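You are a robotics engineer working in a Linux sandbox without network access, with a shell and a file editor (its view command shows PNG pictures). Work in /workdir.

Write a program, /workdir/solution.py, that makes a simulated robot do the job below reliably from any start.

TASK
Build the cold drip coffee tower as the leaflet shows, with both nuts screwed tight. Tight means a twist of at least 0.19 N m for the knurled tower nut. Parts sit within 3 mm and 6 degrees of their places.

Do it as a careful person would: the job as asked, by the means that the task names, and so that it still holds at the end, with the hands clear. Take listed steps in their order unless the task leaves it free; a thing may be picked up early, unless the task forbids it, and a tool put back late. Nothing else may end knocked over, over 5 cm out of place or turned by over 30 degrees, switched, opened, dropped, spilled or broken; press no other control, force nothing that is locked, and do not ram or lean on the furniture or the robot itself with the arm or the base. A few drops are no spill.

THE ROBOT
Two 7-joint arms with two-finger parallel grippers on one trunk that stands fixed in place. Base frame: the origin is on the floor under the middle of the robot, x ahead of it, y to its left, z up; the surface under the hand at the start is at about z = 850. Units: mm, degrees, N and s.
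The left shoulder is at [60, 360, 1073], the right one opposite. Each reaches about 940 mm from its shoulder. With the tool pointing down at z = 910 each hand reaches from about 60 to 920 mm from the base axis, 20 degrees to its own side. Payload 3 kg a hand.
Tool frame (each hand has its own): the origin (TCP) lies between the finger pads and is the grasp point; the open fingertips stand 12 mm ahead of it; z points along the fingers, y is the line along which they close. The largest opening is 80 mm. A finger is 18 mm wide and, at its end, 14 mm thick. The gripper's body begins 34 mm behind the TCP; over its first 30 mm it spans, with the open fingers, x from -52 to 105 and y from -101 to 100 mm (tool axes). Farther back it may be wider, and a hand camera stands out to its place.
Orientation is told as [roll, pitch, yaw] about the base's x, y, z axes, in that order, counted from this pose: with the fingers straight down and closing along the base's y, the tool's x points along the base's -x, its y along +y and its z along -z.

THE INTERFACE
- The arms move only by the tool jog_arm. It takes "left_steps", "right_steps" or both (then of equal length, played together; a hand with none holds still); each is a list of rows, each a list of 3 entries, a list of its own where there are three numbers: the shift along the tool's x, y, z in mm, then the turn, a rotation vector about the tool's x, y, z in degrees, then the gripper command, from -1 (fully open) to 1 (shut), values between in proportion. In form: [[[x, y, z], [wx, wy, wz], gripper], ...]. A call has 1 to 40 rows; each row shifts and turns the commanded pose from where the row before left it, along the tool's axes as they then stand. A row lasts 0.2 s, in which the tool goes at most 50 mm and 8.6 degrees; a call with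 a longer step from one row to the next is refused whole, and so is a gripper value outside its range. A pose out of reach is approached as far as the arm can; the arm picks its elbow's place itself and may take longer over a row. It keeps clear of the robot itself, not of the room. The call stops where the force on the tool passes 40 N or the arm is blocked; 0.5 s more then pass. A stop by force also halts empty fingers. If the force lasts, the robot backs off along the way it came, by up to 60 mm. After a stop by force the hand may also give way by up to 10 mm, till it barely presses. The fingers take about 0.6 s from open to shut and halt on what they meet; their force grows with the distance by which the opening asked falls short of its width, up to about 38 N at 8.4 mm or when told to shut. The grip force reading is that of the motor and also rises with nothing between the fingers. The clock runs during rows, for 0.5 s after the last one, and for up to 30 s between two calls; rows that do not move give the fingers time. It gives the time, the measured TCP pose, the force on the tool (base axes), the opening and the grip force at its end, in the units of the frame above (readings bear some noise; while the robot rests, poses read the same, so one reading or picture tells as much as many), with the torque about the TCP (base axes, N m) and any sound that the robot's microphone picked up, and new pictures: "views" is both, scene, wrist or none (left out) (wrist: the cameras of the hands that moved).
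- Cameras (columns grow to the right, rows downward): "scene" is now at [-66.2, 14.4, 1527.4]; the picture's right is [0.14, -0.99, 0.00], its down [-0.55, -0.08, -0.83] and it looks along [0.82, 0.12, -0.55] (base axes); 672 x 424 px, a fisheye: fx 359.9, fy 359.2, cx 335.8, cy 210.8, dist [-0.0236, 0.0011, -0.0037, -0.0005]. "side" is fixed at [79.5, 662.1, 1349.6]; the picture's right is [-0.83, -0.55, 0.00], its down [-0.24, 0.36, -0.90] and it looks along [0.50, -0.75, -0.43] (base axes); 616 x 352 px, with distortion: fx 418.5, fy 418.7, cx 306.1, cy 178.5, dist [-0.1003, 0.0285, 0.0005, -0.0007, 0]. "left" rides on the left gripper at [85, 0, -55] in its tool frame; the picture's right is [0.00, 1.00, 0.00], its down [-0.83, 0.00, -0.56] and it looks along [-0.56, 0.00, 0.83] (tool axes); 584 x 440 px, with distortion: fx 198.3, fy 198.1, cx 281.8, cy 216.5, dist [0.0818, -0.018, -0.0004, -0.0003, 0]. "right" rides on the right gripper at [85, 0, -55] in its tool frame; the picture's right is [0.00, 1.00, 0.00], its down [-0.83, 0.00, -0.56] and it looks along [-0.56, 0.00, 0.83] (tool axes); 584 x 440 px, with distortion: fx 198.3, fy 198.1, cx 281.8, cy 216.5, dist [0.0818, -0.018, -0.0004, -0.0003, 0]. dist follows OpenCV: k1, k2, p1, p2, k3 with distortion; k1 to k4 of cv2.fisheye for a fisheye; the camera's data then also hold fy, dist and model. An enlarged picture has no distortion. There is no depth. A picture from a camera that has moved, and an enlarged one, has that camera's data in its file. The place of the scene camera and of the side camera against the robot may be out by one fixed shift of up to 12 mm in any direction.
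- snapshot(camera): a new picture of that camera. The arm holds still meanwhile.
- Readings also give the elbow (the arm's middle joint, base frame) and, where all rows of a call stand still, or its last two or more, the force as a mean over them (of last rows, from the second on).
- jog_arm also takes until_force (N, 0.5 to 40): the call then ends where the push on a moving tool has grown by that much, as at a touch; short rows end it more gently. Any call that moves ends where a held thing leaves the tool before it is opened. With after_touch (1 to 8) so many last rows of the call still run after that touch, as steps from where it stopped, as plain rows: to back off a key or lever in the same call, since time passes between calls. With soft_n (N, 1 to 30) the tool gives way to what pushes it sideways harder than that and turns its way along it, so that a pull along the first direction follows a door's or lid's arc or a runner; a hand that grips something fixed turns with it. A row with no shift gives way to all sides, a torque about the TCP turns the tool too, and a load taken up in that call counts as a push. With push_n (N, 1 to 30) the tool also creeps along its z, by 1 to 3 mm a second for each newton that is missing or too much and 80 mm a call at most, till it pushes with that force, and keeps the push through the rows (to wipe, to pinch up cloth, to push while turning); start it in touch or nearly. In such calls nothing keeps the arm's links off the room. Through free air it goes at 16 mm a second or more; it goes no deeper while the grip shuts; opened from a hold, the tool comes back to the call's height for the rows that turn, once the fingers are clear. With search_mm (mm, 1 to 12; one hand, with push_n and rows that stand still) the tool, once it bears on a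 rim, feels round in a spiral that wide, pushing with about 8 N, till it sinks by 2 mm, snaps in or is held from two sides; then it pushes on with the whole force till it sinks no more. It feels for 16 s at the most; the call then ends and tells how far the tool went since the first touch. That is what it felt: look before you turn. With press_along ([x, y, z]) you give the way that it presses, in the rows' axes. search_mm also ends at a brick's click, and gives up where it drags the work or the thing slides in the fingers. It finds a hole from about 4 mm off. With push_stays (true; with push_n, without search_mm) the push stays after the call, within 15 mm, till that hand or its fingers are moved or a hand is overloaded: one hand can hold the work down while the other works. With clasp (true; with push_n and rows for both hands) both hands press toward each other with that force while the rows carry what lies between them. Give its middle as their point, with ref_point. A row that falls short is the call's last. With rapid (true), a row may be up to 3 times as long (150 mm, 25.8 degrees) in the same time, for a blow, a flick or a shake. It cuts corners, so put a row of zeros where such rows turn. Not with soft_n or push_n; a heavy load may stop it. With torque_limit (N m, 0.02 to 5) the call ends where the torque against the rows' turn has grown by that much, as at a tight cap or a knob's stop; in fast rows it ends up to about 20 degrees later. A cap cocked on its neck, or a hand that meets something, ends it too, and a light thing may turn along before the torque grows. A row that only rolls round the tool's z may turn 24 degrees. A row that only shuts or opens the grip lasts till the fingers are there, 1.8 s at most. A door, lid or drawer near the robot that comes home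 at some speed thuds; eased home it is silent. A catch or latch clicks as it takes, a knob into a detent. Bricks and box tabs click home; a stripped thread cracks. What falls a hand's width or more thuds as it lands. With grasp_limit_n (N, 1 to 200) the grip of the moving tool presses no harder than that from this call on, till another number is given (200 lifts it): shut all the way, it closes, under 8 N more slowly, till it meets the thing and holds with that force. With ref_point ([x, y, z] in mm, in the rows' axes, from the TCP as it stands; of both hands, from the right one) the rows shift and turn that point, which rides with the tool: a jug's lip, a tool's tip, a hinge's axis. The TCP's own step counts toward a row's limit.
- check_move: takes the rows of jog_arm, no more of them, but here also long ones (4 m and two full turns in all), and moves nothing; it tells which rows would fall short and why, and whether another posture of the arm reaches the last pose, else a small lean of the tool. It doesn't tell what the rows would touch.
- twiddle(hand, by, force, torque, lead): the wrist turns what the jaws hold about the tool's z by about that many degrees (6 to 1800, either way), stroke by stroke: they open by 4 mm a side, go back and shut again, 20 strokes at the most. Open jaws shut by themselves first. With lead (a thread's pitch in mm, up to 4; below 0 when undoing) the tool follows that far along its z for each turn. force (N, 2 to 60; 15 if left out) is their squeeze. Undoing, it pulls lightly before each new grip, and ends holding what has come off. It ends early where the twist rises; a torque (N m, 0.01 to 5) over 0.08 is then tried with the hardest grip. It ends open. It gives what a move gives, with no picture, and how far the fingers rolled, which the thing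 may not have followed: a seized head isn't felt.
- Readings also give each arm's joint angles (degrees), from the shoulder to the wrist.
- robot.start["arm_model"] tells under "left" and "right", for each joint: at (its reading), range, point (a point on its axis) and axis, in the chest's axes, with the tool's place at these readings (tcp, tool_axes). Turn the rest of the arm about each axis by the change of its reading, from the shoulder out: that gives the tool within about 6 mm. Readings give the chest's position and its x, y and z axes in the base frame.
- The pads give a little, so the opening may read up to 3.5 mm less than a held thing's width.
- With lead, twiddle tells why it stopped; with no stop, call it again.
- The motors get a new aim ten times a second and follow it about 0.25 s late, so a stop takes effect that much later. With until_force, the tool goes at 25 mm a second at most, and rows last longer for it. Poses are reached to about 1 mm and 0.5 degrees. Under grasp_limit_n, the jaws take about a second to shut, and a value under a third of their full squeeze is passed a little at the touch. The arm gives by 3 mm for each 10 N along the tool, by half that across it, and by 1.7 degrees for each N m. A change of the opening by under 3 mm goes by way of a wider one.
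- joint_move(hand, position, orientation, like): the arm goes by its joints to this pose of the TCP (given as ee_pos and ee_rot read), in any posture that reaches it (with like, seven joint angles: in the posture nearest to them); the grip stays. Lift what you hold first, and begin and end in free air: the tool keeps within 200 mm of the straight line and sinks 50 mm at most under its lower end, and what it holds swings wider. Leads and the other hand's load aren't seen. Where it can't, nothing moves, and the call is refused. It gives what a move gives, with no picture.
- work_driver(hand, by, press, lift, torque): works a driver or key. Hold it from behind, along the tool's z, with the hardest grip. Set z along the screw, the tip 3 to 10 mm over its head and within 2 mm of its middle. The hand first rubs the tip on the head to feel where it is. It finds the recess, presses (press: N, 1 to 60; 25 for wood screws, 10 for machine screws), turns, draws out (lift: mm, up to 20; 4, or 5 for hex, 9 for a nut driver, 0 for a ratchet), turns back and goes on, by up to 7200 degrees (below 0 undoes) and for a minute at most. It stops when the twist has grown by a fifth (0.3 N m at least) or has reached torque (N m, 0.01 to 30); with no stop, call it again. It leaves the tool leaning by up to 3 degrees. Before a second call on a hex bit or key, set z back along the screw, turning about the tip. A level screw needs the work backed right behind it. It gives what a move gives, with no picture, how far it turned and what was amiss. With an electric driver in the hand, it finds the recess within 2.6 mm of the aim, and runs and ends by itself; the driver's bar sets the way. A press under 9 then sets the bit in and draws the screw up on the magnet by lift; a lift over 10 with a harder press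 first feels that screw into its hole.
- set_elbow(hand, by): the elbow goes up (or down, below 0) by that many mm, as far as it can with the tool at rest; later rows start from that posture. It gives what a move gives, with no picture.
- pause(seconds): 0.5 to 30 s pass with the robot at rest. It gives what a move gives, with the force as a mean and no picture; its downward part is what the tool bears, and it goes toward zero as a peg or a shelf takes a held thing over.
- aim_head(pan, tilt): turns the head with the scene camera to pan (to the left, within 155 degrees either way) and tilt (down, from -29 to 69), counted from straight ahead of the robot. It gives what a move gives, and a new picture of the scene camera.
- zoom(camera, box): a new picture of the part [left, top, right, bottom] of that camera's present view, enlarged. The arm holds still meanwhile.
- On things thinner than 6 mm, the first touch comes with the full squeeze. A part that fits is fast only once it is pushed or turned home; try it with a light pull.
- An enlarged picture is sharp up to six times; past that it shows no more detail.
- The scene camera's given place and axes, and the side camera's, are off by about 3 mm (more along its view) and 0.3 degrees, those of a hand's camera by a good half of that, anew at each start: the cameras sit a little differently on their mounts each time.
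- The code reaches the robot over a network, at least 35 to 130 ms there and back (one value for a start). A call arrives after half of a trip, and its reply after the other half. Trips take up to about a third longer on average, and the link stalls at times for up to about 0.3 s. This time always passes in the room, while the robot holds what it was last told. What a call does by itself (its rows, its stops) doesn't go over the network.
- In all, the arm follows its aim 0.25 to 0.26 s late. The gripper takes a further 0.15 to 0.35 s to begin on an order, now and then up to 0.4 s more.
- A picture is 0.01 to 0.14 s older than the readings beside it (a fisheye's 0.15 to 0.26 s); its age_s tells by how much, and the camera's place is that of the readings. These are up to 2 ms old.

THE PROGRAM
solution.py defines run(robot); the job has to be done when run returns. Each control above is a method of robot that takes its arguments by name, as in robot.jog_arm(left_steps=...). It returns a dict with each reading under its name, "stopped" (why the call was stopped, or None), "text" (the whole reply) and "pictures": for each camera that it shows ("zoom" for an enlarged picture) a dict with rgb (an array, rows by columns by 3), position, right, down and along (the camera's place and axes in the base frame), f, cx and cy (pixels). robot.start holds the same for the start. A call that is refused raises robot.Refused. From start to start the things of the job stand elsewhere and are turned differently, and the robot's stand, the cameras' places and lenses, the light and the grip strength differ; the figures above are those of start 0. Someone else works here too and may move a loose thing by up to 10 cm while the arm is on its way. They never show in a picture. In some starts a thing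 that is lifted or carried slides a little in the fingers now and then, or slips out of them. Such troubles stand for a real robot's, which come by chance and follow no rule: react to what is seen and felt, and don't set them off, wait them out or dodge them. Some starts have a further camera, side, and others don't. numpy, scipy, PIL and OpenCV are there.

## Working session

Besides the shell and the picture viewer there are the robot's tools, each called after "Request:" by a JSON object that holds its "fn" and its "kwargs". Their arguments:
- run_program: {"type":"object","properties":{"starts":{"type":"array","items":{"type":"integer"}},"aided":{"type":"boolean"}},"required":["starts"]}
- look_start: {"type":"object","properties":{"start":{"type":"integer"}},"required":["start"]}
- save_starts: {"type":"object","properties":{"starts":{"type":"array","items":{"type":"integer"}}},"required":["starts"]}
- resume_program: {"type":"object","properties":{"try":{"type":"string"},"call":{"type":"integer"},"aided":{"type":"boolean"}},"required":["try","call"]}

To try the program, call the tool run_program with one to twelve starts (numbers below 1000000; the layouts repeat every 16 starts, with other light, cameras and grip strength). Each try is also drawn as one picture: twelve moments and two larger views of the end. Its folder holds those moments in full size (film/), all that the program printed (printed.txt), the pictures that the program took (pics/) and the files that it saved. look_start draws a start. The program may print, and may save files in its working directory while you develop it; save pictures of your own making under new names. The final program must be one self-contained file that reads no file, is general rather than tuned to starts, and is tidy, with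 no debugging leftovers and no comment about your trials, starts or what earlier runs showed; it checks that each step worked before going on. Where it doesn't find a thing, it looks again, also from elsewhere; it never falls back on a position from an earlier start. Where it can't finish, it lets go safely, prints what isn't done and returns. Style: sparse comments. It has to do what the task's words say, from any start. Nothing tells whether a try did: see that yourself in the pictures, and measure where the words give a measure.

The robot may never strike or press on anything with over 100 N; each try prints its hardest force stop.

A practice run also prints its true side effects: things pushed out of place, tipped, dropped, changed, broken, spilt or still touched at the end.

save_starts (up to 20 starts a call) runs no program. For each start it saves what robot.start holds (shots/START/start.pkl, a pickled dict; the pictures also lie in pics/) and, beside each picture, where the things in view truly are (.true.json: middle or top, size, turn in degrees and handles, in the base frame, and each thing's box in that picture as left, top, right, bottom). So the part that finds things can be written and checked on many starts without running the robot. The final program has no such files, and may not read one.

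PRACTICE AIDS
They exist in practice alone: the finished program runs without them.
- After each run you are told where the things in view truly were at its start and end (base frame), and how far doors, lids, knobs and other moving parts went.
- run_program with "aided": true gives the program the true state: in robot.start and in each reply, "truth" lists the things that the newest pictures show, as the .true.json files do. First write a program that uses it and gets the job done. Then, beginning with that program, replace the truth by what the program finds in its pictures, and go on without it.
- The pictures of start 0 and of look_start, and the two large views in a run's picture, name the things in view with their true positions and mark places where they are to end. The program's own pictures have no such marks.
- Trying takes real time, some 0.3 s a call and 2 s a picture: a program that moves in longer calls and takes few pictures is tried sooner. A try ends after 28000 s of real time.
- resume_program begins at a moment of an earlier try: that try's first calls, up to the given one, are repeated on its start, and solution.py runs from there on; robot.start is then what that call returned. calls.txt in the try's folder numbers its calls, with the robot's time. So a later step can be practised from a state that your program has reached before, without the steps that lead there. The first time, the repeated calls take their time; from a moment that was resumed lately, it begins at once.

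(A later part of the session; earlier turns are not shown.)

```bash
cd /workdir; cat src/70_job.py
```

```text
# ---------------------------------------------------------------- the job

@dataclass(eq=False)
class Step:
    name: str
    support: str
    place: tuple  # in the support's frame
    depth: float
    falls: tuple = (0,)


THREAD, PITCH = 7.5, 1.25  # how far a nut runs down its rod, in all and in one turn
SEATED = 0.14  # N m that a nut stands only on its seat
TWISTS = (0.28,) * 4 + (0.25, 0.25, 0.22, 0.22, 0.2, 0.2)  # N m asked of it; a weak grip slips at the first ones
SPIRAL = np.sqrt(np.arange(1, 13))[:, None] * circle(21)[np.arange(12) * 8 % 21]
STEPS = (Step('carafe', 'base', (0, 0, DECK), 8),
         Step('funnel', 'carafe', (0, 0, 66), 6),
         *(Step('column', 'base', (x, 0, DECK), ROD_TOP - DECK, (0, 15, 35)) for x in (ROD_X, -ROD_X)),
         Step('dark shelf', 'base', (0, 0, DECK + 100), ROD_TOP - DECK - 100),
         Step('grounds glass', 'dark shelf', (0, 0, 0), 10),
         Step('filter', 'grounds glass', (0, 0, 14), 58, (21, 25, 29)),  # the fingers don't fit into the glass
         Step('spreader', 'grounds glass', (0, 0, 66), 6),
         *(Step('column', 'base', (x, 0, DECK + 110), ROD_TOP - DECK - 110, (0, 10)) for x in (ROD_X, -ROD_X)),
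         Step('pale shelf', 'base', (0, 0, DECK + 210), ROD_TOP - DECK - 210),
         *(Step('nut', 'base', (x, 0, DECK + 220 + THREAD), 6.5) for x in (ROD_X, -ROD_X)),
         Step('valve', 'pale shelf', (0, 0, -14.5), 24.5),
         Step('bung', 'valve', (0, 0, 34.5), 13.5),
         Step('tank', 'bung', (0, 0, 0), 13.5),
         Step('lid', 'tank', (0, 0, 85), 7))


def differs(A, B, shape, distance, angle):
    return norm(apply(A - B, shape.middle)) > distance or norm(rotvec(inv(A) @ B)) > angle


class Job:
    def __init__(self, robot):
        self.robot, readings = robot, dict(robot.start)
        self.arms = [Arm(robot, readings, side) for side in ('left', 'right')]
        self.parts, self.built, self.terrain, self.base = [], {}, None, None
        self.detours, self.tried, self.venture = 0, [], None

    def planner(self, parked=False, daring=0, without=()):
        return Planner(self.arms, [p for p in self.parts if p not in without], self.terrain, self.tried, parked, daring)

    def arm_near(self, point):
        return self.arms[int(point[1] < 0)]

    @property
    def loose(self):
        return [p for p in self.parts if p.seat is None and p.kind.grips]

    @property
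    def needed(self):
        return [KINDS[step.name] for step in STEPS if step not in self.built]

    @property
    def tower(self):
        return Shape(*(s for p in self.parts if p.seat is not None for s in p.kind.shape.placed(p.seat)))

    def set_tower(self, T):
        for part in self.parts:
            if part.seat is not None:
                part.pose = T @ part.seat

    def screens(self, part):
        return [(p.kind.shape, p.pose) for p in self.parts if p is not part and norm((p.middle - part.middle)[:2]) < 200]

    def park(self, arm):
        if np.abs(arm.joints - arm.home_joints).max() > 10:
            self.planner().travel(arm, arm.home, arm.home_joints)

    def take_over(self, arm):
        self.park(next(a for a in self.arms if a is not arm))

    # ------------------------------------------------------------ looking round

    def survey(self, arm, attempt):
        """Top views of this arm's side of the counter, from other places at each attempt."""
        self.take_over(arm)
        views, offset = [], 45 * circle(5)[2 * attempt % 5] * (attempt > 0)
        for x, y, z, pitch in ((440, 400, 1250, 0), (440, 80, 1250, 0), (640, 230, 1215, 4)):
            planner, y = self.planner(), (y + offset[1]) * arm.outward
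            goals = np.array([shift(x + offset[0] - back, y, z + back / 2) @ turn(pitch * Y) @ DOWN for back in (0, 60, 140)])
            index, q = arm.chain.postures(goals, (0,))
            for i in np.flatnonzero(planner.clearance(arm, q) > 30)[:1]:
                planner.travel(arm, goals[index[i]], q[i])
                tiles = [view for near, far in ((260, 600), (590, 1100)) for side in range(-560, 560, 280)
                         if abs(side + 140 - y) < 400
                         for view in arm.look(corners((near, side - 5, COUNTER), (far, side + 285, COUNTER)))]
                views.append(top_view(tiles, COUNTER))
        return views

    def calibrate(self, arm, earlier):
        """Finds how the camera sits on the hand, from pictures of the base taken from several sides."""
        self.take_over(arm)
        planner, views = self.planner(), []
        for goal, joints in planner.vantages(arm, self.base.pose[:3, 3], 430, 6, 1):
            try:
                planner.travel(arm, goal, joints)
            except Blocked:
                continue
            views += arm.look(apply(self.base.pose, corners((-100, -65, 0), (100, 65, 60))))
            if len(views) in (1, 5):
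                views += arm.look(apply(self.base.pose, corners((-75, -20, 150), (75, 20, ROD_TOP + 10))))
        if len(views) < 4:
            raise Trouble('the base cannot be seen from enough sides')
        twist, spread = np.zeros(12), np.array([2, 2, 2, 0.2, 0.2, 0.2, 4, 4, 3, 0.05, 0.05, 2])
        for reach in (3, 2.5, 2, 1.2, 0.7, 0.4, 0.25, 0.2, 0.2):
            mount, T = nudged(arm.mount, arm.mount, twist[:6]), nudged(self.base.pose, self.base.pose, twist[6:])
            for view in views:
                view.camera = view.tool @ mount
            lines = outlines(BASE, T, views, 4)
            twist += pull(lines, [np.dstack([-o.flow(o.view.camera), o.flow(T)]) for o in lines], reach, spread, twist)
        if edge_match(BASE, T, views) < 0.45:
            raise Trouble('the base is not where it was first seen')
        for view in earlier:
            view.camera = view.tool @ mount @ inv(view.tool @ arm.mount) @ view.camera
        arm.mount, self.base.pose = mount, T
        return views

    def prepare(self, attempt):
        for arm in self.arms:
            arm.rise(max(1, 1240 - arm.tool[2, 3]))
        surveys = [self.survey(arm, attempt) for arm in self.arms]
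        for arm, views in zip(self.arms, surveys):
            arm.cast = counter_cast(views)
            for view in views:
                view.cast = arm.cast
        views = sum(surveys, [])
        found = candidates(KINDS['base'], views, ground_grid(*WORK_AREA, COUNTER), 4)
        if not found:
            raise Trouble('the base is not in sight')
        self.base = Part(KINDS['base'], max(found, key=lambda fit: fit[0])[1], np.eye(4))
        self.parts = [self.base]
        close = sum((self.calibrate(arm, earlier) for arm, earlier in zip(self.arms[::-1], surveys[::-1])), [])
        self.base.pose = max(self.base.pose, self.base.pose @ turn(180 * Z), key=lambda T: name_plate_shows(T, views + close))
        ground = ground_grid(*WORK_AREA, self.base.pose[2, 3])
        self.parts += identify([KINDS['holder'], *self.needed], views, [ground], self.parts, [(BASE, self.base.pose)])
        self.terrain = Terrain(views, ground, self.parts)
        self.check_fallen(self.loose)

    def look_round(self, arm, point, distance, count, *patches):
        """Pictures of each patch of spots, from several sides."""
        self.take_over(arm)
        planner, views = self.planner(), []
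        for goal, joints in planner.vantages(arm, point, distance, count, 0.3):
            with suppress(Blocked):
                planner.travel(arm, goal, joints)
                views += [view for spots in patches for view in arm.look(spots)]
        return views

    def search_near(self, arm, part):
        """Looks for a part around where it was; it is forgotten if it isn't there."""
        point = np.r_[part.middle[:2], self.terrain.level]
        self.parts = [p for p in self.parts if p is not part]
        if part.middle[2] < point[2]:
            self.search_sink(part.kind)
        elif views := self.look_round(arm, point, 340, 3, point + corners((-150, -150, 0), (150, 150, 40))):
            ground = ground_grid(point - 190, point + 190, point[2])
            self.parts += identify([part.kind], views, [ground], self.parts, self.screens(part))

    def search_sink(self, kind):
        point = self.terrain.sink - BOWL_DEPTH * Z
        patches = [point + 85 * spot + corners((-105, -105, 0), (105, 105, 30)) for spot in (X + Y, X - Y, Y - X, -X - Y, 0)]
        if views := self.look_round(self.arm_near(point), point, 450, 3, *patches):
            self.parts += identify([kind], views, [ground_grid(point - 190, point + 190, point[2])], self.parts, least=0.36)

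    def search_tower(self, arm, step):
        """Looks for a missing part on its seat and on the rest of the tower."""
        part = Part(KINDS[step.name], self.seats(step)[0].pose)
        self.parts.append(part)
        foot, top = self.base.pose[:3, 3], max(ROD_TOP, part.skin[:, 2].max() - self.terrain.level)
        spots = apply(self.base.pose, corners((-100, -70, 0), (100, 70, top)))
        views = self.look_round(arm, foot + 0.6 * top * Z, 0.4 * top + 190, 4, spots)
        if self.refit_tower(arm, views) and self.inspect(arm, step, part, views):
            return self.accept(step, part)
        self.parts.remove(part)
        floors = [ground_grid(foot - 130, foot + 130, foot[2] + height) for height in np.arange(DECK, top, 16)]
        self.parts += identify([part.kind], views, floors, self.parts, self.screens(part))

    def find_tower(self, arm):
        """Looks for the tower around where it was."""
        was, tower, point = self.base.pose, self.tower, self.base.pose[:3, 3]
        views = self.look_round(arm, point, tower.height + 240, 3, point + corners((-190, -190, 0), (190, 190, 150)))
        ground = ground_grid(point - 240, point + 240, point[2])
        rots = [turn(spin * Z) @ pose(rot=was[:3, :3]) for spin in range(-90, 90, 6)]
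        seen = sightings(BASE, rots, tone_map(views, ['black', 'walnut', 'beech'], ground + DECK * Z), ground, 3)
        guesses = [was] + [T for poses in seen for T in poses[:3]]
        guesses = [seek(tower, T, views, (12, 12, 0.3, FIXED, FIXED, 7), blurs=(7, 5, 3), tries=1200)[0] for T in guesses]
        score, T = settle(tower, [was] + guesses, views, (3, 3, 0.5, 0.08, 0.08, 2))
        if score < 0.15:
            raise Trouble('the tower is not in sight')
        self.set_tower(T)

    def count(self, kind):
        return sum(p.kind is kind for p in self.loose)

    def search_all(self, attempt):
        views = sum((self.survey(arm, attempt + 1) for arm in self.arms), [])
        earlier, fixed = self.loose, [p for p in self.parts if p not in self.loose]
        self.parts = fixed + identify(self.needed, views, [self.terrain.ground], fixed, [(self.tower, self.base.pose)])
        for part in earlier:  # the tower may hide it now
            if self.count(part.kind) < self.needed.count(part.kind) and possible(part, self.parts, 0):
                self.parts.append(part)
        self.check_fallen([p for p in self.loose if p not in earlier])

    def find(self, kind, attempt):
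        """Gives whether a loose part of that kind is known, after a search if need be."""
        if self.count(kind) < (self.needed.count(kind) if attempt < 2 else 1) and not any(a.load for a in self.arms):
            self.search_all(attempt)
        if not self.count(kind):
            self.search_sink(kind)
        return self.count(kind) > 0

    def check_fallen(self, parts):
        """Takes a closer look at what seems, from afar, to lie on its side or its head."""
        for part in parts:
            if 60 < lean(part.pose) < (120 if part.kind.reversible else 181):
                self.search_near(self.arm_near(part.middle), part)

    # ------------------------------------------------------------ taking a part

    def seats(self, step):
        support = next(p for p in self.parts if p.seat is not None and p.kind.name == step.support)
        T = pose(apply(support.pose, step.place), self.base.pose[:3, :3])
        return [Target(T, step.depth, fall, support, cost=(fall - step.falls[0]) / 5) for fall in step.falls]

    def rests(self, part, shunned=()):
        """Places to put a part down, to take it again in a better way or with the other hand."""
        shape = part.kind.shape
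        tilts = {53: 0, 66: 4, 131: 25} if shape is VALVE else {0: 0, 90: 25} if shape.height > 45 else {0: 0, 30: 5}
        if shape in (FUNNEL, SPREADER, LID):
            tilts[45] = 8

        def stretch(points):
            far = np.max([norm((points - arm.chain.points[1])[..., :2]) for arm in self.arms], 0)
            near = sum(np.maximum(300 - norm(points - other.middle), 0) for other in shunned)
            return (np.maximum(np.abs(far - 650) - 60, 0) / 35) ** 2 + near / 8

        spots = self.terrain.free_spots(min(shape.radius, 35), [p for p in self.parts if p is not part], stretch, 4)
        return [Target(pose(spot), tilt=side, cost=cost + more + 24 + 15 * self.detours)
                for spot, more in spots for tilt, cost in tilts.items() for side in {tilt, -tilt}]

    def targets(self, step, part):
        if part.kind.name == step.name:
            return self.seats(step) + self.rests(part)
        return self.rests(part, [p for p in self.loose if p.kind.name == step.name])

    def observe(self, arm, part, views):
        """Adds a close picture of the part to the views and fits it anew. Gives whether it is still there."""
        views += arm.look_at(part.middle, part.kind.shape.size + 12)
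        guesses, floors, screens = [part.pose], self.terrain.floors(part), self.screens(part)
        if lean(part.pose) > 3:
            guesses += [about(part.middle, turn(10 * part.pose[:3, :3] @ axis)) @ part.pose for axis in circle(4)]
        score, T = fit_loose(part.kind, guesses, views, floors, screens, 2)
        if edge_match(part.kind.shape, T, views[-1:], screens) / part.kind.usual + min(score, 0.55) < 1.1:
            return False
        part.pose = T
        return True

    def find_grip(self, parts, targets, darings, without=()):
        """The best grip; the worse it is, the longer the search goes on."""
        best = np.inf, None
        for daring, offsets in itertools.product(darings, ((0, 0), (5, 10), (10, 5))):
            if best[0] > 25 + 7 * daring:
                found = self.planner(True, daring, without).best_grip(parts, targets, offsets)
                best = min(best, found, key=lambda choice: choice[0])
        return best[1]

    def choose_grip(self, step):
        """A grip on the step's part, or else on a part that has to make way for the hand."""
        for part in self.loose:
            if part.kind.reversible and lean(part.pose) > 100:
                part.pose = part.pose @ about(part.kind.shape.middle, turn(180 * X))
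        parts = [p for p in self.loose if p.kind.name == step.name]
        targets = self.targets(step, parts[0])
        if grip := self.find_grip(parts, targets, (0, 5)):
            return grip
        others = sorted(set(self.loose) - set(parts), key=lambda p: norm(p.middle - parts[0].middle) - p.kind.shape.height)
< truncated lines 281-300 >
... views):
                arm.move((stand_off, 20))
                self.tried.append(self.venture)
                self.search_near(arm, part)
                return False
            if differs(planned, part.pose, shape, 5, 8):
                arm.move((stand_off, 20))
                return False
            goal = part.pose @ grip.grasp @ shift(z=-back)
            arm.move((goal @ shift(z=-28), 5), (goal @ shift(z=-5), 5), (goal, 2), until_force=4)
            if norm(arm.tool[:3, 3] - goal[:3, 3]) > 3.5:
                arm.move((stand_off, 10))
                raise Trouble(f'the hand met something on its way to the {part.kind.name}')
        arm.grip(0)
        if not -4 < arm.width - grip.width < 2:
            arm.grip(planner.opening(grip.width))
            arm.move((stand_off, 10))
            raise Trouble(f'the fingers missed the {part.kind.name}')
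        hold = inv(arm.tool) @ part.pose
        pinch = apply(hold, apply(grip.grasp, 3 * Z))
        arm.load, arm.hold = part, shift(y=-pinch[1]) @ about(pinch, align(hold[:3, 2], hold[:3, 2] * (1, 0, 1))) @ hold
        return True

    # ------------------------------------------------------------ building it in

    def refit_tower(self, arm, views):
        """Gives whether the tower stands about where it did."""
        tower, screens = self.tower, [(arm.load.kind.shape, arm.tool @ arm.hold)] if arm.load else []
        T = polish(tower, self.base.pose, views, (1.5, 1.5, 0.3, 0.05, 0.05, 1), None, screens, (2, 1.2, 0.7, 0.4, 0.2))
        if found := edge_match(tower, T, views, screens, 0.5, 0.01) > 0.36:
            self.set_tower(T)
        return found

    def refit_hold(self, arm, views):
        """Measures how the part sits between the pads, where it can only slide and swivel."""
        kind, frame, T = arm.load.kind, arm.tool @ shift(z=3), arm.tool @ arm.hold
        spin = 1 if kind.period else 0.15
        kept = polish(kind.shape, T, views, (0.5, 0.15, 0.5, 0.3, 0.7, spin), frame, (), (0.8, 0.4, 0.2, 0.1))
        spread = (4, 0.2, 4, 0.4, 7, 2 * spin)
        slid = polish(kind.shape, seek(kind.shape, T, views, spread, frame, tries=1500)[0], views, spread, frame, (),
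                      (0.8, 0.4, 0.2, 0.1))
        fits = [edge_match(kind.shape, T, views, slack=0.15) for T in (kept, slid)]
        arm.hold = inv(arm.tool) @ (slid if fits[1] > 1.2 * fits[0] else kept)

    def carry(self, arm, step):
        """Brings the part over its seat, or else over a free spot. Gives that target and the tool's pose at it."""
        part, shape = arm.load, arm.load.kind.shape
        for _ in range(4):
            planner, held, stood = self.planner(daring=5), arm.hold, self.base.pose
            found = planner.best_release(arm, arm.width + 1, self.targets(step, part))
            if not found:
                raise Trouble(f'there is no way to put the {part.kind.name} down')
            target, tool, joints = found
            self.venture = arm, tool
            planner.travel(arm, shift(z=planner.entry(target)) @ tool, joints)
            self.refit_hold(arm, arm.look_at(apply(arm.tool @ arm.hold, shape.middle), shape.size + 12))
            if target.tilt is None and not self.refit_tower(arm, arm.look(self.base.skin)):
                self.find_tower(arm)
                if differs(stood, self.base.pose, BASE, 3, 3):
                    continue
                planner.travel(arm, shift(z=planner.entry(target)) @ tool, joints)
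            if not differs(held, arm.hold, shape, 2.5, 4):
                return target, tool
        raise Trouble(f'the {part.kind.name} does not stay put in the fingers')

    def seated_tool(self, arm, target):
        """The tool pose nearest to the present one that seats the held part."""
        now = arm.tool @ arm.hold
        rot = align(now[:3, 2], target.pose[:3, 2]) @ now
        if period := arm.load.kind.period:
            miss = wrap(heading(target.pose[:3, 0]) - heading(rot[:3, 0]), period)
            rot = turn(miss * (abs(miss) < 12) * target.pose[:3, 2]) @ rot
        return pose(target.pose[:3, 3], rot[:3, :3]) @ inv(arm.hold)

    def line_up(self, arm, step):
        """Measures the held part against the tower from just above. Gives the tool's pose with the part seated."""
        shape = arm.load.kind.shape
        for _ in range(3):
            hover = shift(z=step.depth + 9) @ self.seated_tool(arm, self.seats(step)[0])
            if arm.tool[2, 3] > hover[2, 3] + 12:
                arm.reach(shift(z=arm.tool[2, 3] - hover[2, 3]) @ hover)
                if arm.move((hover, 40), until_force=5):
                    raise Trouble(f'something is in the way of the {step.name}')
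            else:
                arm.reach(hover)
            mouth = self.seats(step)[0].pose[:3, 3] + step.depth * Z
            views = arm.look(self.base.skin) + arm.look_at(mouth + 8 * Z, shape.radius + 14)
            self.refit_hold(arm, views + (arm.look(apply(arm.tool @ arm.hold, shape.skin)) if shape.height > 40 else []))
            self.refit_tower(arm, views)
            goal = self.seated_tool(arm, self.seats(step)[0])
            if norm((goal - hover)[:2, 3]) < 2.5:
                break
        return goal

    def insert(self, arm, step, fall):
        """Lowers the held part onto its seat. If it meets the rim it is rubbed round on it, or else dabbed."""
        depth, bottom = step.depth, fall - 1.5 * (step.name == 'nut')
        for attempt in range(4):
            goal = centre = self.line_up(arm, step)
            arm.call('pause', arm.aim, seconds=0.5)
            free = arm.support
            entered = arm.lower(goal, depth + np.array([2, -0.5, -2, -4]), free)
            heights = arm.tool[2, 3] - goal[2, 3] + np.array([2.5] * (attempt % 2) + [-1.1, -2.5])
            for offset in (0.45 + 0.2 * (attempt // 2)) * SPIRAL:
                if entered:
                    break
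                goal = pose(offset) @ centre
                entered = arm.lower(goal, heights, free)
            if entered:
                stride = 16 if step.name == 'column' else 6
                arm.lower(goal, [*np.arange(depth - 9, bottom + 3, -stride), bottom + 2, bottom], free + 2)
            left = arm.tool[2, 3] - goal[2, 3]
            if left < fall + np.clip(depth / 18 + attempt, 2.5, depth - 2.5):
                return
            arm.glide(shift(z=max(1, depth + 6 - left)) @ arm.aim)
        raise Trouble(f'the {step.name} does not go onto its seat')

    def release(self, arm, room):
        arm.load.pose, arm.load = arm.tool @ arm.hold, None
        arm.grip(arm.width + room)

    def inspect(self, arm, step, part, views):
        """Whether the part sits where it belongs. If it is seen to sit otherwise, that pose is kept."""
        shape, seat, screens = part.kind.shape, self.seats(step)[0].pose, self.screens(part)
        body = VALVE_BODY if shape is VALVE else shape
        seated = polish(body, seat, views, (0.7, 0.7, 0.3, 0.1, 0.1, FIXED), None, screens, (1, 0.6, 0.3, 0.2))
        loose = settle(body, [seated, shift(z=4) @ seated], views, (1.5, 1.5, 2, 4, 4, FIXED), screens)[1]
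        fit, rival = (edge_match(body, T, views, screens) / part.kind.usual for T in (seated, loose))
        if rival > max(1.2 * fit, 0.7) and differs(seated, loose, body, 2.5, 5):
            part.pose = loose
            return False
        if fit < 0.6:
            return False
        if shape is VALVE:
            spun, clarity = find_knob(seated, views, screens)
            if clarity > 0.1:
                part.pose = spun
            return clarity > 0.1 and not differs(seat, spun, shape, 3, 3.5)
        part.pose = seated
        return True

    def put_down(self, arm, tool):
        above = arm.aim
        arm.move((shift(z=8) @ tool, 40), (shift(z=-5) @ tool, 1), until_force=3)
        self.release(arm, 20)
        arm.rise(above[2, 3] - arm.tool[2, 3])
        self.detours += 1

    def fit_in(self, step):
        """One go at a step."""
        if not any(arm.load for arm in self.arms):
            if not self.pick(grip := self.choose_grip(step)):
                return
            grip.arm.rise(self.planner().lift(grip.part))
        arm = next(arm for arm in self.arms if arm.load)
        part, (target, tool) = arm.load, self.carry(arm, step)
        if target.tilt is not None:
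            return self.put_down(arm, tool)
        above = arm.tool[2, 3]
        try:
            self.insert(arm, step, target.fall)
            self.release(arm, 10)
            arm.rise(35)
            if step.name == 'nut':  # it is checked by feel as it is screwed down
                return self.accept(step, part)
            views = arm.look(self.base.skin) + arm.look_at(part.middle, part.kind.shape.size + 15)
        finally:
            arm.rise(max(15, above - arm.tool[2, 3]))
        self.refit_tower(arm, views)
        if not self.inspect(arm, step, part, views[-1:]):
            spots = part.middle + (part.kind.shape.size + 10) * corners(-np.ones(3), np.ones(3))
            views = self.look_round(arm, part.middle, self.planner().top - part.middle[2] + 170, 3, spots)
            if not self.inspect(arm, step, part, views):
                return
        self.accept(step, part)

    def accept(self, step, part):
        part.seat, self.built[step] = inv(self.base.pose) @ part.pose, part

    # ------------------------------------------------------------ screwing a nut down

    def stroke(self, grip, twist, sweep=STROKE):
        """Turns the nut a little with the hardest grip. Gives whether it stood that twist."""
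        first, last = (grip.part.pose @ turn(side * sweep / 2 * Z) @ grip.grasp for side in (1, -1))
        grip.arm.move((first, 10))
        grip.arm.reach(first)
        grip.arm.grip(0)
        stopped = grip.arm.move((last, 10), torque_limit=twist - min(0, grip.arm.twist + 0.02))
        grip.arm.grip(40)
        return 'torque' in str(stopped)

    def run_down(self, grip, left):
        """Turns the nut on, of which so many turns are left. Gives by how many, and the reason if it was stopped."""
        arm = grip.arm
        if lean(grip.grasp) < 179:
            return STROKE / 360, self.stroke(grip, 0.22)
        turns = left - 1.5 if left > 2 else max(left, 0) + 1.5  # the seat is only felt in a call that begins loose
        reply = arm.call('twiddle', hand=arm.side, by=360 * turns, force=15, torque=TWISTS[0], lead=PITCH)
        arm.swing(pose(arm.tool[:3, 3], (grip.part.pose @ grip.grasp)[:3, :3]), grip.joints)
        return max(abs(reply['fingers rolled']) / 360, 0.5), reply['stopped']

    def screw(self, step):
        """Runs the nut down its rod until the twist says that it is tight."""
        nut = self.built[step]
        turns = first = max(0, step.place[2] - nut.seat[2, 3]) / PITCH
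        nut.pose = shift(z=-PITCH * turns) @ self.seats(step)[0].pose
        grip = self.planner(parked=True).turning_grip(nut)
        arm, twists, seated = grip.arm, list(TWISTS), False
        self.take_over(arm)
        self.venture = arm, nut.pose @ grip.grasp
        self.planner().travel(arm, shift(z=32) @ nut.pose @ grip.grasp, grip.joints)
        arm.grip(40)
        try:
            while twists and turns < 3 * THREAD / PITCH:
                nut.seat = shift(z=-min(THREAD, PITCH * turns)) @ pose(step.place)
                self.set_tower(self.base.pose)
                self.refit_tower(arm, arm.look(self.base.skin))
                arm.glide(pose(apply(nut.pose, grip.grasp[:3, 3]), arm.aim[:3, :3]))
                if turns == first and not arm.feels(grip.width):
                    arm.lost, nut.seat = self.built.pop(step), None
                    raise Trouble('the nut is not on its rod')
                if not seated and turns >= THREAD / PITCH:
                    seated = self.stroke(grip, SEATED)
                sweep = STROKE - 15 * (len(twists) % 4)  # so that the pads meet the knurl differently each time
                if seated and self.stroke(grip, twists.pop(0), sweep):
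                    return
                if not seated:
                    more, seated = self.run_down(grip, THREAD / PITCH - turns)
                    turns += more
                    if 'rose to the torque' in str(seated):
                        return
            raise Trouble('the nut does not come tight')
        finally:
            arm.grip(40)
            arm.rise(45)

    # ------------------------------------------------------------ the whole

    def recover(self, step):
        """Looks for a part that has slipped out of the fingers."""
        for arm in self.arms:
            if part := arm.lost:
                arm.lost, count = None, len(self.parts)
                by_tower = norm((part.middle - self.base.middle)[:2]) < 170 and part.kind.name == step.name
                arm.grip(min(part.kind.grips[0][0], 30))
                if by_tower:
                    arm.rise(max(15, self.planner().top + 60 - arm.tool[2, 3]))
                    self.parts.remove(part)
                    self.search_tower(arm, step)
                if not by_tower or len(self.parts) < count:
                    self.search_near(arm, part)

    def work_on(self, step):
        self.detours, self.tried = 0, []
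        for attempt in range(14):
            self.venture = None
            try:
                self.recover(step)
                if step not in self.built and self.find(KINDS[step.name], attempt):
                    self.fit_in(step)
                if step in self.built:
                    return self.screw(step) if step.name == 'nut' else None
            except Trouble as trouble:
                print(f'{trouble}; trying again')
                self.tried += [self.venture] if self.venture else []
        raise Trouble(f'the {step.name} could not be built in')

    def build(self):
        for attempt in range(4):
            try:
                self.prepare(attempt)
                break
            except Trouble as trouble:
                print(f'{trouble}; looking again')
        else:
            raise Trouble('the base could not be found')
        for step in STEPS[len(self.built):]:
            self.work_on(step)

    def let_go(self):
        for arm in self.arms:
            with suppress(Trouble):
                if arm.load and (found := (planner := self.planner()).best_release(arm, arm.width + 1, self.rests(arm.load))):
                    target, tool, joints = found
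                    planner.travel(arm, shift(z=planner.entry(target)) @ tool, joints)
                    self.put_down(arm, tool)
                self.park(arm)


def run(robot):
    job = Job(robot)
    try:
        job.build()
    except (Trouble, robot.Refused) as trouble:
        print(f'Stopped: {trouble}. Not built in:', ', '.join(step.name for step in STEPS if step not in job.built))
    job.let_go()
```

```bash
cd /workdir; sed -n 276,305p src/70_job.py; cat src/60_plan.py
```

```text
        parts = [p for p in self.loose if p.kind.name == step.name]
        targets = self.targets(step, parts[0])
        if grip := self.find_grip(parts, targets, (0, 5)):
            return grip
        others = sorted(set(self.loose) - set(parts), key=lambda p: norm(p.middle - parts[0].middle) - p.kind.shape.height)
        for count, other in enumerate(others[:4], 1):
            if (self.find_grip(parts, targets, (5,), others[:count])
                    and (grip := self.find_grip([other], self.targets(step, other), (0, 5)))):
                return grip
        if grip := self.find_grip(parts, targets, (10, 14)):
            return grip
        for part in parts:
            self.search_near(self.arm_near(part.middle), part)
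        raise Trouble(f'the {step.name} cannot be gripped where it was seen')

    def pick(self, grip):
        """Gives whether the part is gripped; if not, what is known of its place has changed."""
        arm, part, shape = grip.arm, grip.part, grip.part.kind.shape
        self.take_over(arm)
        planner, planned, views = self.planner(), part.pose, []
        self.venture = arm, part.pose @ grip.grasp
        planner.travel(arm, planner.stand_off(part, part.pose @ grip.grasp), grip.joints)
        arm.opening, stand_off = planner.opening(grip.width), arm.tool
        for back in (36, 0):
            if not self.observe(arm, part, views):
                arm.move((stand_off, 20))
                self.tried.append(self.venture)
                self.search_near(arm, part)
                return False
            if differs(planned, part.pose, shape, 5, 8):
# ---------------------------------------------------------------- choosing grips and ways

SPINS = np.array([turn(angle * Z) for angle in range(0, 360, 15)])
STAND_OFF = 80
STROKE = 100  # how far a slanted hand turns a nut at a time
TRUNK = np.array([(-70, 0, z, 140) for z in range(700, 1700, 100)], float)


def crowding(gap, least, ample):
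    """A cost that is small for an ample gap and endless below the least one."""
    return np.where(gap < least, np.inf, (ample / np.maximum(gap, least)) ** 2)


def within(balls, point, radius):
    return balls[norm(balls[:, :2] - point[:2]) < radius + balls[:, 3]]


def slant_cost(tools):
    slant = 180 - lean(tools)
    return np.where(slant > 86, np.inf, (slant / 40) ** 2)


@dataclass(eq=False)
class Target:
    """Where a part may be let go: on the tower, or, with a tilt, on a free spot."""
    pose: np.ndarray
    depth: float = 0  # how far it slides in
    fall: float = 0  # how far above its seat it is let go
    support: Part = None
    tilt: float = None
    cost: float = 0

    def tools(self, shape, grasp):
        if self.tilt is None:
            return shift(z=self.fall) @ self.pose @ SPINS @ grasp
        return self.pose @ SPINS @ resting(shape, turn(self.tilt * grasp[:3, 1]), np.zeros(3)) @ grasp

    def spin_costs(self, kind):
        if self.tilt is not None or not kind.period:
            return np.zeros(len(SPINS))
        return np.where(np.arange(0, 360, 15) % kind.period, 7 if kind.shape is VALVE else np.inf, 0)


@dataclass
class Grip:
    arm: Arm
    part: Part
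    grasp: np.ndarray  # the tool's pose in the part's frame
    width: float
    joints: np.ndarray  # the posture at the stand-off


class Planner:
    """Judges poses and ways against the scene as it is known now."""

    def __init__(self, arms, parts, terrain, tried, parked, daring):
        self.arms, self.parts, self.terrain, self.parked = arms, parts, terrain, parked
        self.tried = tried  # arms and tool poses that came to nothing
        self.daring = daring  # how much is given up of the allowance round the arm and the backdrop
        self.level = terrain.level if terrain else COUNTER
        self.top = max([self.level + ROD_TOP] + [p.skin[:, 2].max() for p in parts if p.seat is not None])
        self.balls, self.bulk = cache(self.balls), cache(self.bulk)

    def balls(self, *without):
        return as_balls(np.vstack([np.empty((0, 3))] + [p.skin for p in self.parts if p not in without]))

    def bulk(self, arm, without):
        """Coarse balls for all that the arm has to keep away from."""
        other = next(a for a in self.arms if a is not arm)
        tool, joints = (other.home, other.home_joints) if self.parked else (other.tool, other.joints)
        links = [as_balls(np.linspace(a[0], b[0], 6), radius + 20) for a, b, radius in other.chain.links(joints[None])]
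        return np.vstack([as_balls(thinned(self.balls(without)[:, :3], 14), 4), TRUNK, *links,
                          as_balls(apply(tool, [(10, 0, -85)]), 145), *([self.terrain.backdrop] if self.terrain else [])])

    def opening(self, width):
        return min(80, width + 15)

    def stand_off(self, part, tools):
        """Where the hand halts on its way to these poses at the part; never down in the sink."""
        return shift(z=self.level - self.terrain.floor(part.middle)) @ tools @ shift(z=-STAND_OFF)

    def lift(self, part):
        """How far the part is lifted straight up."""
        on_tower = any(p.seat is not None and norm(p.skin[:, :2] - part.middle[:2]).min() < 15 for p in self.parts)
        return max(50, (self.top + 25 if on_tower else self.level + 125) - part.skin[:, 2].min())

    def hand_cost(self, tools, opening, ways, close, others):
        """The cost of the hand's clearance at each tool pose, and on the ways that start there."""
        boxes, cost, spot = hand_boxes(opening), slant_cost(tools), tools[0, :3, 3]
        extremes = np.vstack([corners(*box) for box in boxes])
        heights = tools[:, 2, :3] @ extremes.T + tools[:, 2, 3:] - self.terrain.floor(spot)
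        cost += crowding(heights.min(1), 1.2, 1.2) + crowding(heights[:, 48:].min(1), 6, 14)
        others = np.vstack([others, self.terrain.bowl]) if spot[2] < self.level else others
        relief = np.vstack([within(self.terrain.relief, spot, 70), within(self.terrain.relief, spot, 170)[::7]])
        for balls, least, ample in ((close, 0.7, 0.7), (relief, 1, 3), (within(others, spot, 330), 2.5, 8),
                                    (within(self.terrain.backdrop, spot, 400) - (0, 0, 0, self.daring), 6, 18)):
            todo = np.isfinite(cost)
            cost[todo] += crowding(np.min([hand_gap(T[todo], boxes, balls) for T in (tools, *ways)], 0), least, ample)
        todo = np.isfinite(cost)
        cost[todo] += 0.5 * np.maximum(0, 18 - hand_gap(tools[todo], boxes, within(self.terrain.clutter, spot, 330)))
        return cost

    def posture_cost(self, arm, part, cost, tools, ways):
        """Adds the cost of the best posture for each tool pose; gives also its joints at the first way's end."""
        total, joints = np.full(len(tools), np.inf), np.zeros((len(tools), 7))
        if not np.isfinite(cost).any():
            return total, joints
        index, first = arm.chain.postures(tools[np.isfinite(cost)])
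        index = np.flatnonzero(np.isfinite(cost))[index]
        cost = cost + (np.minimum(0, tools[:, 1, 3] * arm.outward + 100) / 130) ** 2
        for tried in (T for other, T in self.tried if other is arm):
            miss = inv(tried) @ tools
            cost += (2 + 16 * np.exp(-(norm(rotvec(miss)) / 50) ** 2)) * (norm(miss[:, :3, 3]) < 35)
        cost, q = cost[index], first
        for goals in (tools, *ways[::-1]):
            if not len(index):
                return total, joints
            q, reached = arm.chain.solve(first, goals[index])
            cost = cost + np.where(reached, 0, np.inf) + crowding(arm.chain.slack(q), 8, 12)
            cost += crowding(arm.chain.arm_gap(q, self.bulk(arm, part), self.level + 20) + self.daring, 8, 18)
            good = np.isfinite(cost)
            index, first, q, cost = index[good], first[good], q[good], cost[good]
        cost += np.abs(q - arm.joints).sum(1) / 400 + (q[:, 2] / 70) ** 2
        order = np.argsort(-cost)
        total[index[order]], joints[index[order]] = cost[order], q[order]
        return total, joints

    def pick_costs(self, arms, part, grasps, width):
        tools = part.pose @ grasps
        ways = [tools @ shift(z=-back) for back in (15, 40, STAND_OFF)] + [shift(z=50) @ tools]
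        cost = self.hand_cost(tools, self.opening(width), ways, as_balls(part.skin), self.balls(part))
        todo = np.isfinite(cost)
        cost[todo] += crowding(hand_gap(tools[todo], hand_boxes(width + 3), as_balls(part.skin)), 0.9, 0)
        if part.kind.period == 180:
            cost += crowding(np.abs(grasps[:, 1, 1]), 0.75, 0)
        ways = [self.stand_off(part, tools), shift(z=self.lift(part)) @ tools]
        return [self.posture_cost(arm, part, cost, tools, ways) for arm in arms]

    def entry(self, target):
        """How far above the target a part arrives."""
        return self.top + 28 - target.pose[2, 3] - target.fall if target.tilt is None else 120

    def place_costs(self, arms, part, grasp, width, target):
        tools = target.tools(part.kind.shape, grasp)
        close = [target.support] if target.support and target.support.kind.shape is not BASE else []
        cost = self.hand_cost(tools, self.opening(width) - 6, [shift(z=40) @ tools],
                              as_balls(close[0].skin if close else np.empty((0, 3))), self.balls(part, *close))
        if target.tilt is not None:
            others, skin = cKDTree(self.balls(part)[:, :2]), thinned(part.kind.shape.skin, 6)
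            for i, T in enumerate(tools @ inv(grasp)):
                cost[i] += crowding(others.query(apply(T, skin)[:, :2])[0].min() * self.terrain.even(apply(T, skin)), 6, 12)
        sight = apply(grasp, CAMERA_MOUNT[:3, 3])
        cost += target.cost + (max(0, 35 - np.degrees(np.arccos(unit(sight)[2]))) / 12) ** 2 * (target.tilt is None)
        return [self.posture_cost(arm, part, cost, tools, [shift(z=self.entry(target)) @ tools]) for arm in arms]

    def best_grip(self, parts, targets, offsets):
        """The cheapest way to take one of the parts such that it can be let go at one of the targets."""
        kind, choices = parts[0].kind, []
        for part, (rank, (width, height)), pitch in itertools.product(parts, enumerate(kind.grips), range(-165, 181, 15)):
            spin = heading(part.pose[2, :3]) if lean(part.pose) > 8 else 0
            grasp = turn((spin + offsets[0]) * Z) @ shift(z=height) @ turn((pitch + offsets[1]) * Y) @ DOWN @ shift(z=-3)
            pick = cache(lambda p=part, g=grasp, w=width: self.pick_costs(self.arms, p, SPINS @ g, w))
            least = 0.5 * rank + slant_cost(part.pose @ SPINS @ grasp).min()
            choices += [(least + t.cost + slant_cost(t.tools(kind.shape, grasp))[0], rank, part, grasp, width, pick, t)
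                        for t in targets if np.isfinite(least)]
        best, grip, index = np.inf, None, np.arange(len(SPINS))
        for least, rank, part, grasp, width, pick, target in sorted(choices, key=lambda choice: choice[0]):
            if least + 2.5 >= best:
                break
            able = [(arm, *found) for arm, found in zip(self.arms, pick()) if np.isfinite(found[0]).any()]
            places = self.place_costs([arm for arm, *_ in able], part, grasp, width, target) if able else []
            for (arm, cost, joints), (onward, _) in zip(able, places):
                cost = cost + 0.5 * rank + (onward + target.spin_costs(kind)[index - index[:, None]]).min(1)
                if cost.min() < best:
                    best, grip = cost.min(), Grip(arm, part, SPINS[cost.argmin()] @ grasp, width, joints[cost.argmin()])
        return best, grip

    def best_release(self, arm, width, targets):
        """For the part in the hand: the best target, the tool's pose there and the posture above it."""
        best, grasp = (np.inf,), inv(arm.hold)
        for target in targets:
            if target.cost > best[0]:
                continue
            cost, joints = self.place_costs([arm], arm.load, grasp, width, target)[0]
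            cost += target.spin_costs(arm.load.kind)
            if cost.min() < best[0]:
                best = cost.min(), target, target.tools(arm.load.kind.shape, grasp)[cost.argmin()], joints[cost.argmin()]
        return best[1:]

    def turning_grip(self, nut):
        """A grip on the nut with room to turn it; a slanted one only if no upright hand gets there."""
        for pitch in (0, 20, -20, 35, -35):
            grasps = SPINS @ shift(z=17) @ turn(pitch * Y) @ DOWN
            tools, grips = nut.pose @ grasps, []
            ways = [shift(z=32) @ tools] + [nut.pose @ turn(a * STROKE * Z) @ grasps for a in (-0.5, -0.25, 0.25, 0.5)]
            room = self.hand_cost(tools, 40, ways, as_balls(nut.skin), self.balls(nut))
            for arm in self.arms:
                cost, joints = self.posture_cost(arm, nut, room, tools, ways)
                grips.append((cost.min(), Grip(arm, nut, grasps[cost.argmin()], 2 * NUT.radius, joints[cost.argmin()])))
            cost, grip = min(grips, key=lambda option: option[0])
            if cost < np.inf:
                return grip
        raise Trouble('the nut is out of reach for turning')

    def clearance(self, arm, q):
        """The least gap round the arm, the hand and its load in each posture."""
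        balls, tools = self.bulk(arm, arm.load), arm.chain.forward(q)[0]
        gap = np.minimum(hand_gap(tools, hand_boxes(arm.width), balls), arm.chain.arm_gap(q, balls, self.level + 20))
        points = corners((-50, -100, -50), (110, 100, -34)) if not arm.load else apply(
            arm.hold, thinned(arm.load.kind.shape.skin, 12))
        points = np.vstack([points, 12 * Z]) @ tools[:, :3, :3].transpose(0, 2, 1) + tools[:, None, :3, 3]
        if arm.load:
            distance, nearest = cKDTree(balls[:, :3]).query(points)
            gap = np.minimum(gap, (distance - balls[nearest, 3]).min(1))
        return np.minimum(gap, points[..., 2].min(1) - self.level - 30)

    def route(self, arm, goal):
        """Postures to pass through on the way to the goal posture."""
        def shortfall(a, b):
            q = np.linspace(a, b, 3 + int(np.abs(a - b).max() / 3))
            tools = arm.chain.forward(q)[0]
            away = norm(tools[:, None, :3, 3] - ends[:, :3, 3])
            lack = np.minimum(35, (gaps - 2 + 0.12 * away).min(1)) - self.clearance(arm, q)
            low = np.minimum(self.level + 230, (ends[:, 2, 3] - 10 + 0.3 * (away - 60)).min(1)) - tools[:, 2, 3]
            far = tools[:, 0, 3] - max(680, ends[:, 0, 3].max() + 30)
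            return max(0, lack.max(), low.max() / 4, far.max() / 4)

        direct = np.linspace(arm.joints, goal, 5)
        poses, nodes = arm.chain.forward(direct)[0], [arm.joints, goal, arm.home_joints]
        ends, gaps = poses[::4], self.clearance(arm, direct[::4])
        for up, back in ((60, 0), (150, 0), (150, 90), (200, 180)):
            lifted = poses.copy()
            lifted[:, :2, 3] += back * unit(arm.chain.points[0, :2] - poses[:, :2, 3])
            lifted[:, 2, 3] = np.maximum(poses[:, 2, 3] + 30, self.top + up)
            q, reached = arm.chain.solve(direct, lifted, 25)
            q = np.vstack([q[reached & (arm.chain.slack(q) > 5)], arm.chain.postures(lifted[::2], (0, 45))[1]])
            nodes += list(q[self.clearance(arm, q) > 15]) if len(q) else []
        nodes, lacks = np.array(nodes), {}
        cost = np.abs(nodes[:, None] - nodes).max(2) + 30
        while True:
            onward, path = dijkstra(cost, indices=1, return_predecessors=True)[1], [0]
            while path[-1] != 1:
                path.append(onward[path[-1]])
            legs = list(itertools.pairwise(path))
            if all(leg in lacks for leg in legs):
                break
            for a, b in set(legs) - set(lacks):
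                lacks[a, b] = lacks[b, a] = shortfall(nodes[a], nodes[b])
                cost[a, b] = cost[b, a] = cost[a, b] + 40 * lacks[a, b] + 5 * lacks[a, b] ** 2
        if max(lacks[leg] for leg in legs) > 15:
            raise Blocked(f'there is no free way for the {arm.side} arm')
        return nodes[path]

    def travel(self, arm, goal, joints):
        stops = np.vstack([np.linspace(a, b, 2 + int(np.abs(b - a)[:6].max() / 60))[1:]
                           for a, b in itertools.pairwise(self.route(arm, joints))])
        for q, T in zip(stops, [*arm.chain.forward(stops)[0][:-1], goal]):
            arm.swing(T, q)

    def vantages(self, arm, point, distance, count, spread):
        """Free poses and postures from which the camera sees the point, as different as the spread asks."""
        tools = []
        for yaw, bearing, height in itertools.product(range(0, 360, 40), range(90, 271, 45), (55, 75)):
            out = apply(turn(bearing * Z) @ turn(-height * Y), X)
            rot = turn(yaw * Z) @ DOWN
            rot = align(apply(rot, unit((-0.35, 0, 1))), -out) @ rot
            tools.append(pose(point + distance * out / out[2] ** 0.7) @ rot @ pose(-arm.mount[:3, 3]))
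        index, q = arm.chain.postures(np.array(tools), (0, 45))
        tools = np.array(tools)[index]
        good = (lean(tools) > 130) & (tools[:, 0, 3] < 800)
        good[good] = self.clearance(arm, q[good]) > 35 if good.any() else False
        tools, q, chosen = tools[good], q[good], []
        looks = np.hstack([2 * unit((tools @ arm.mount)[:, :3, 3] - point), spread * tools[:, :3, 0]])
        for _ in range(min(count, len(q))):
            novelty = norm(looks[:, None] - looks[chosen]).min(1, initial=9)
            chosen.append(np.argmax(novelty - np.abs(q - arm.joints)[:, :6].max(1) / 150
                                    - np.abs(q - arm.joints)[:, 6] / 600))
        return [(tools[i], q[i]) for i in sorted(chosen, key=lambda i: q[i, 6])]
```

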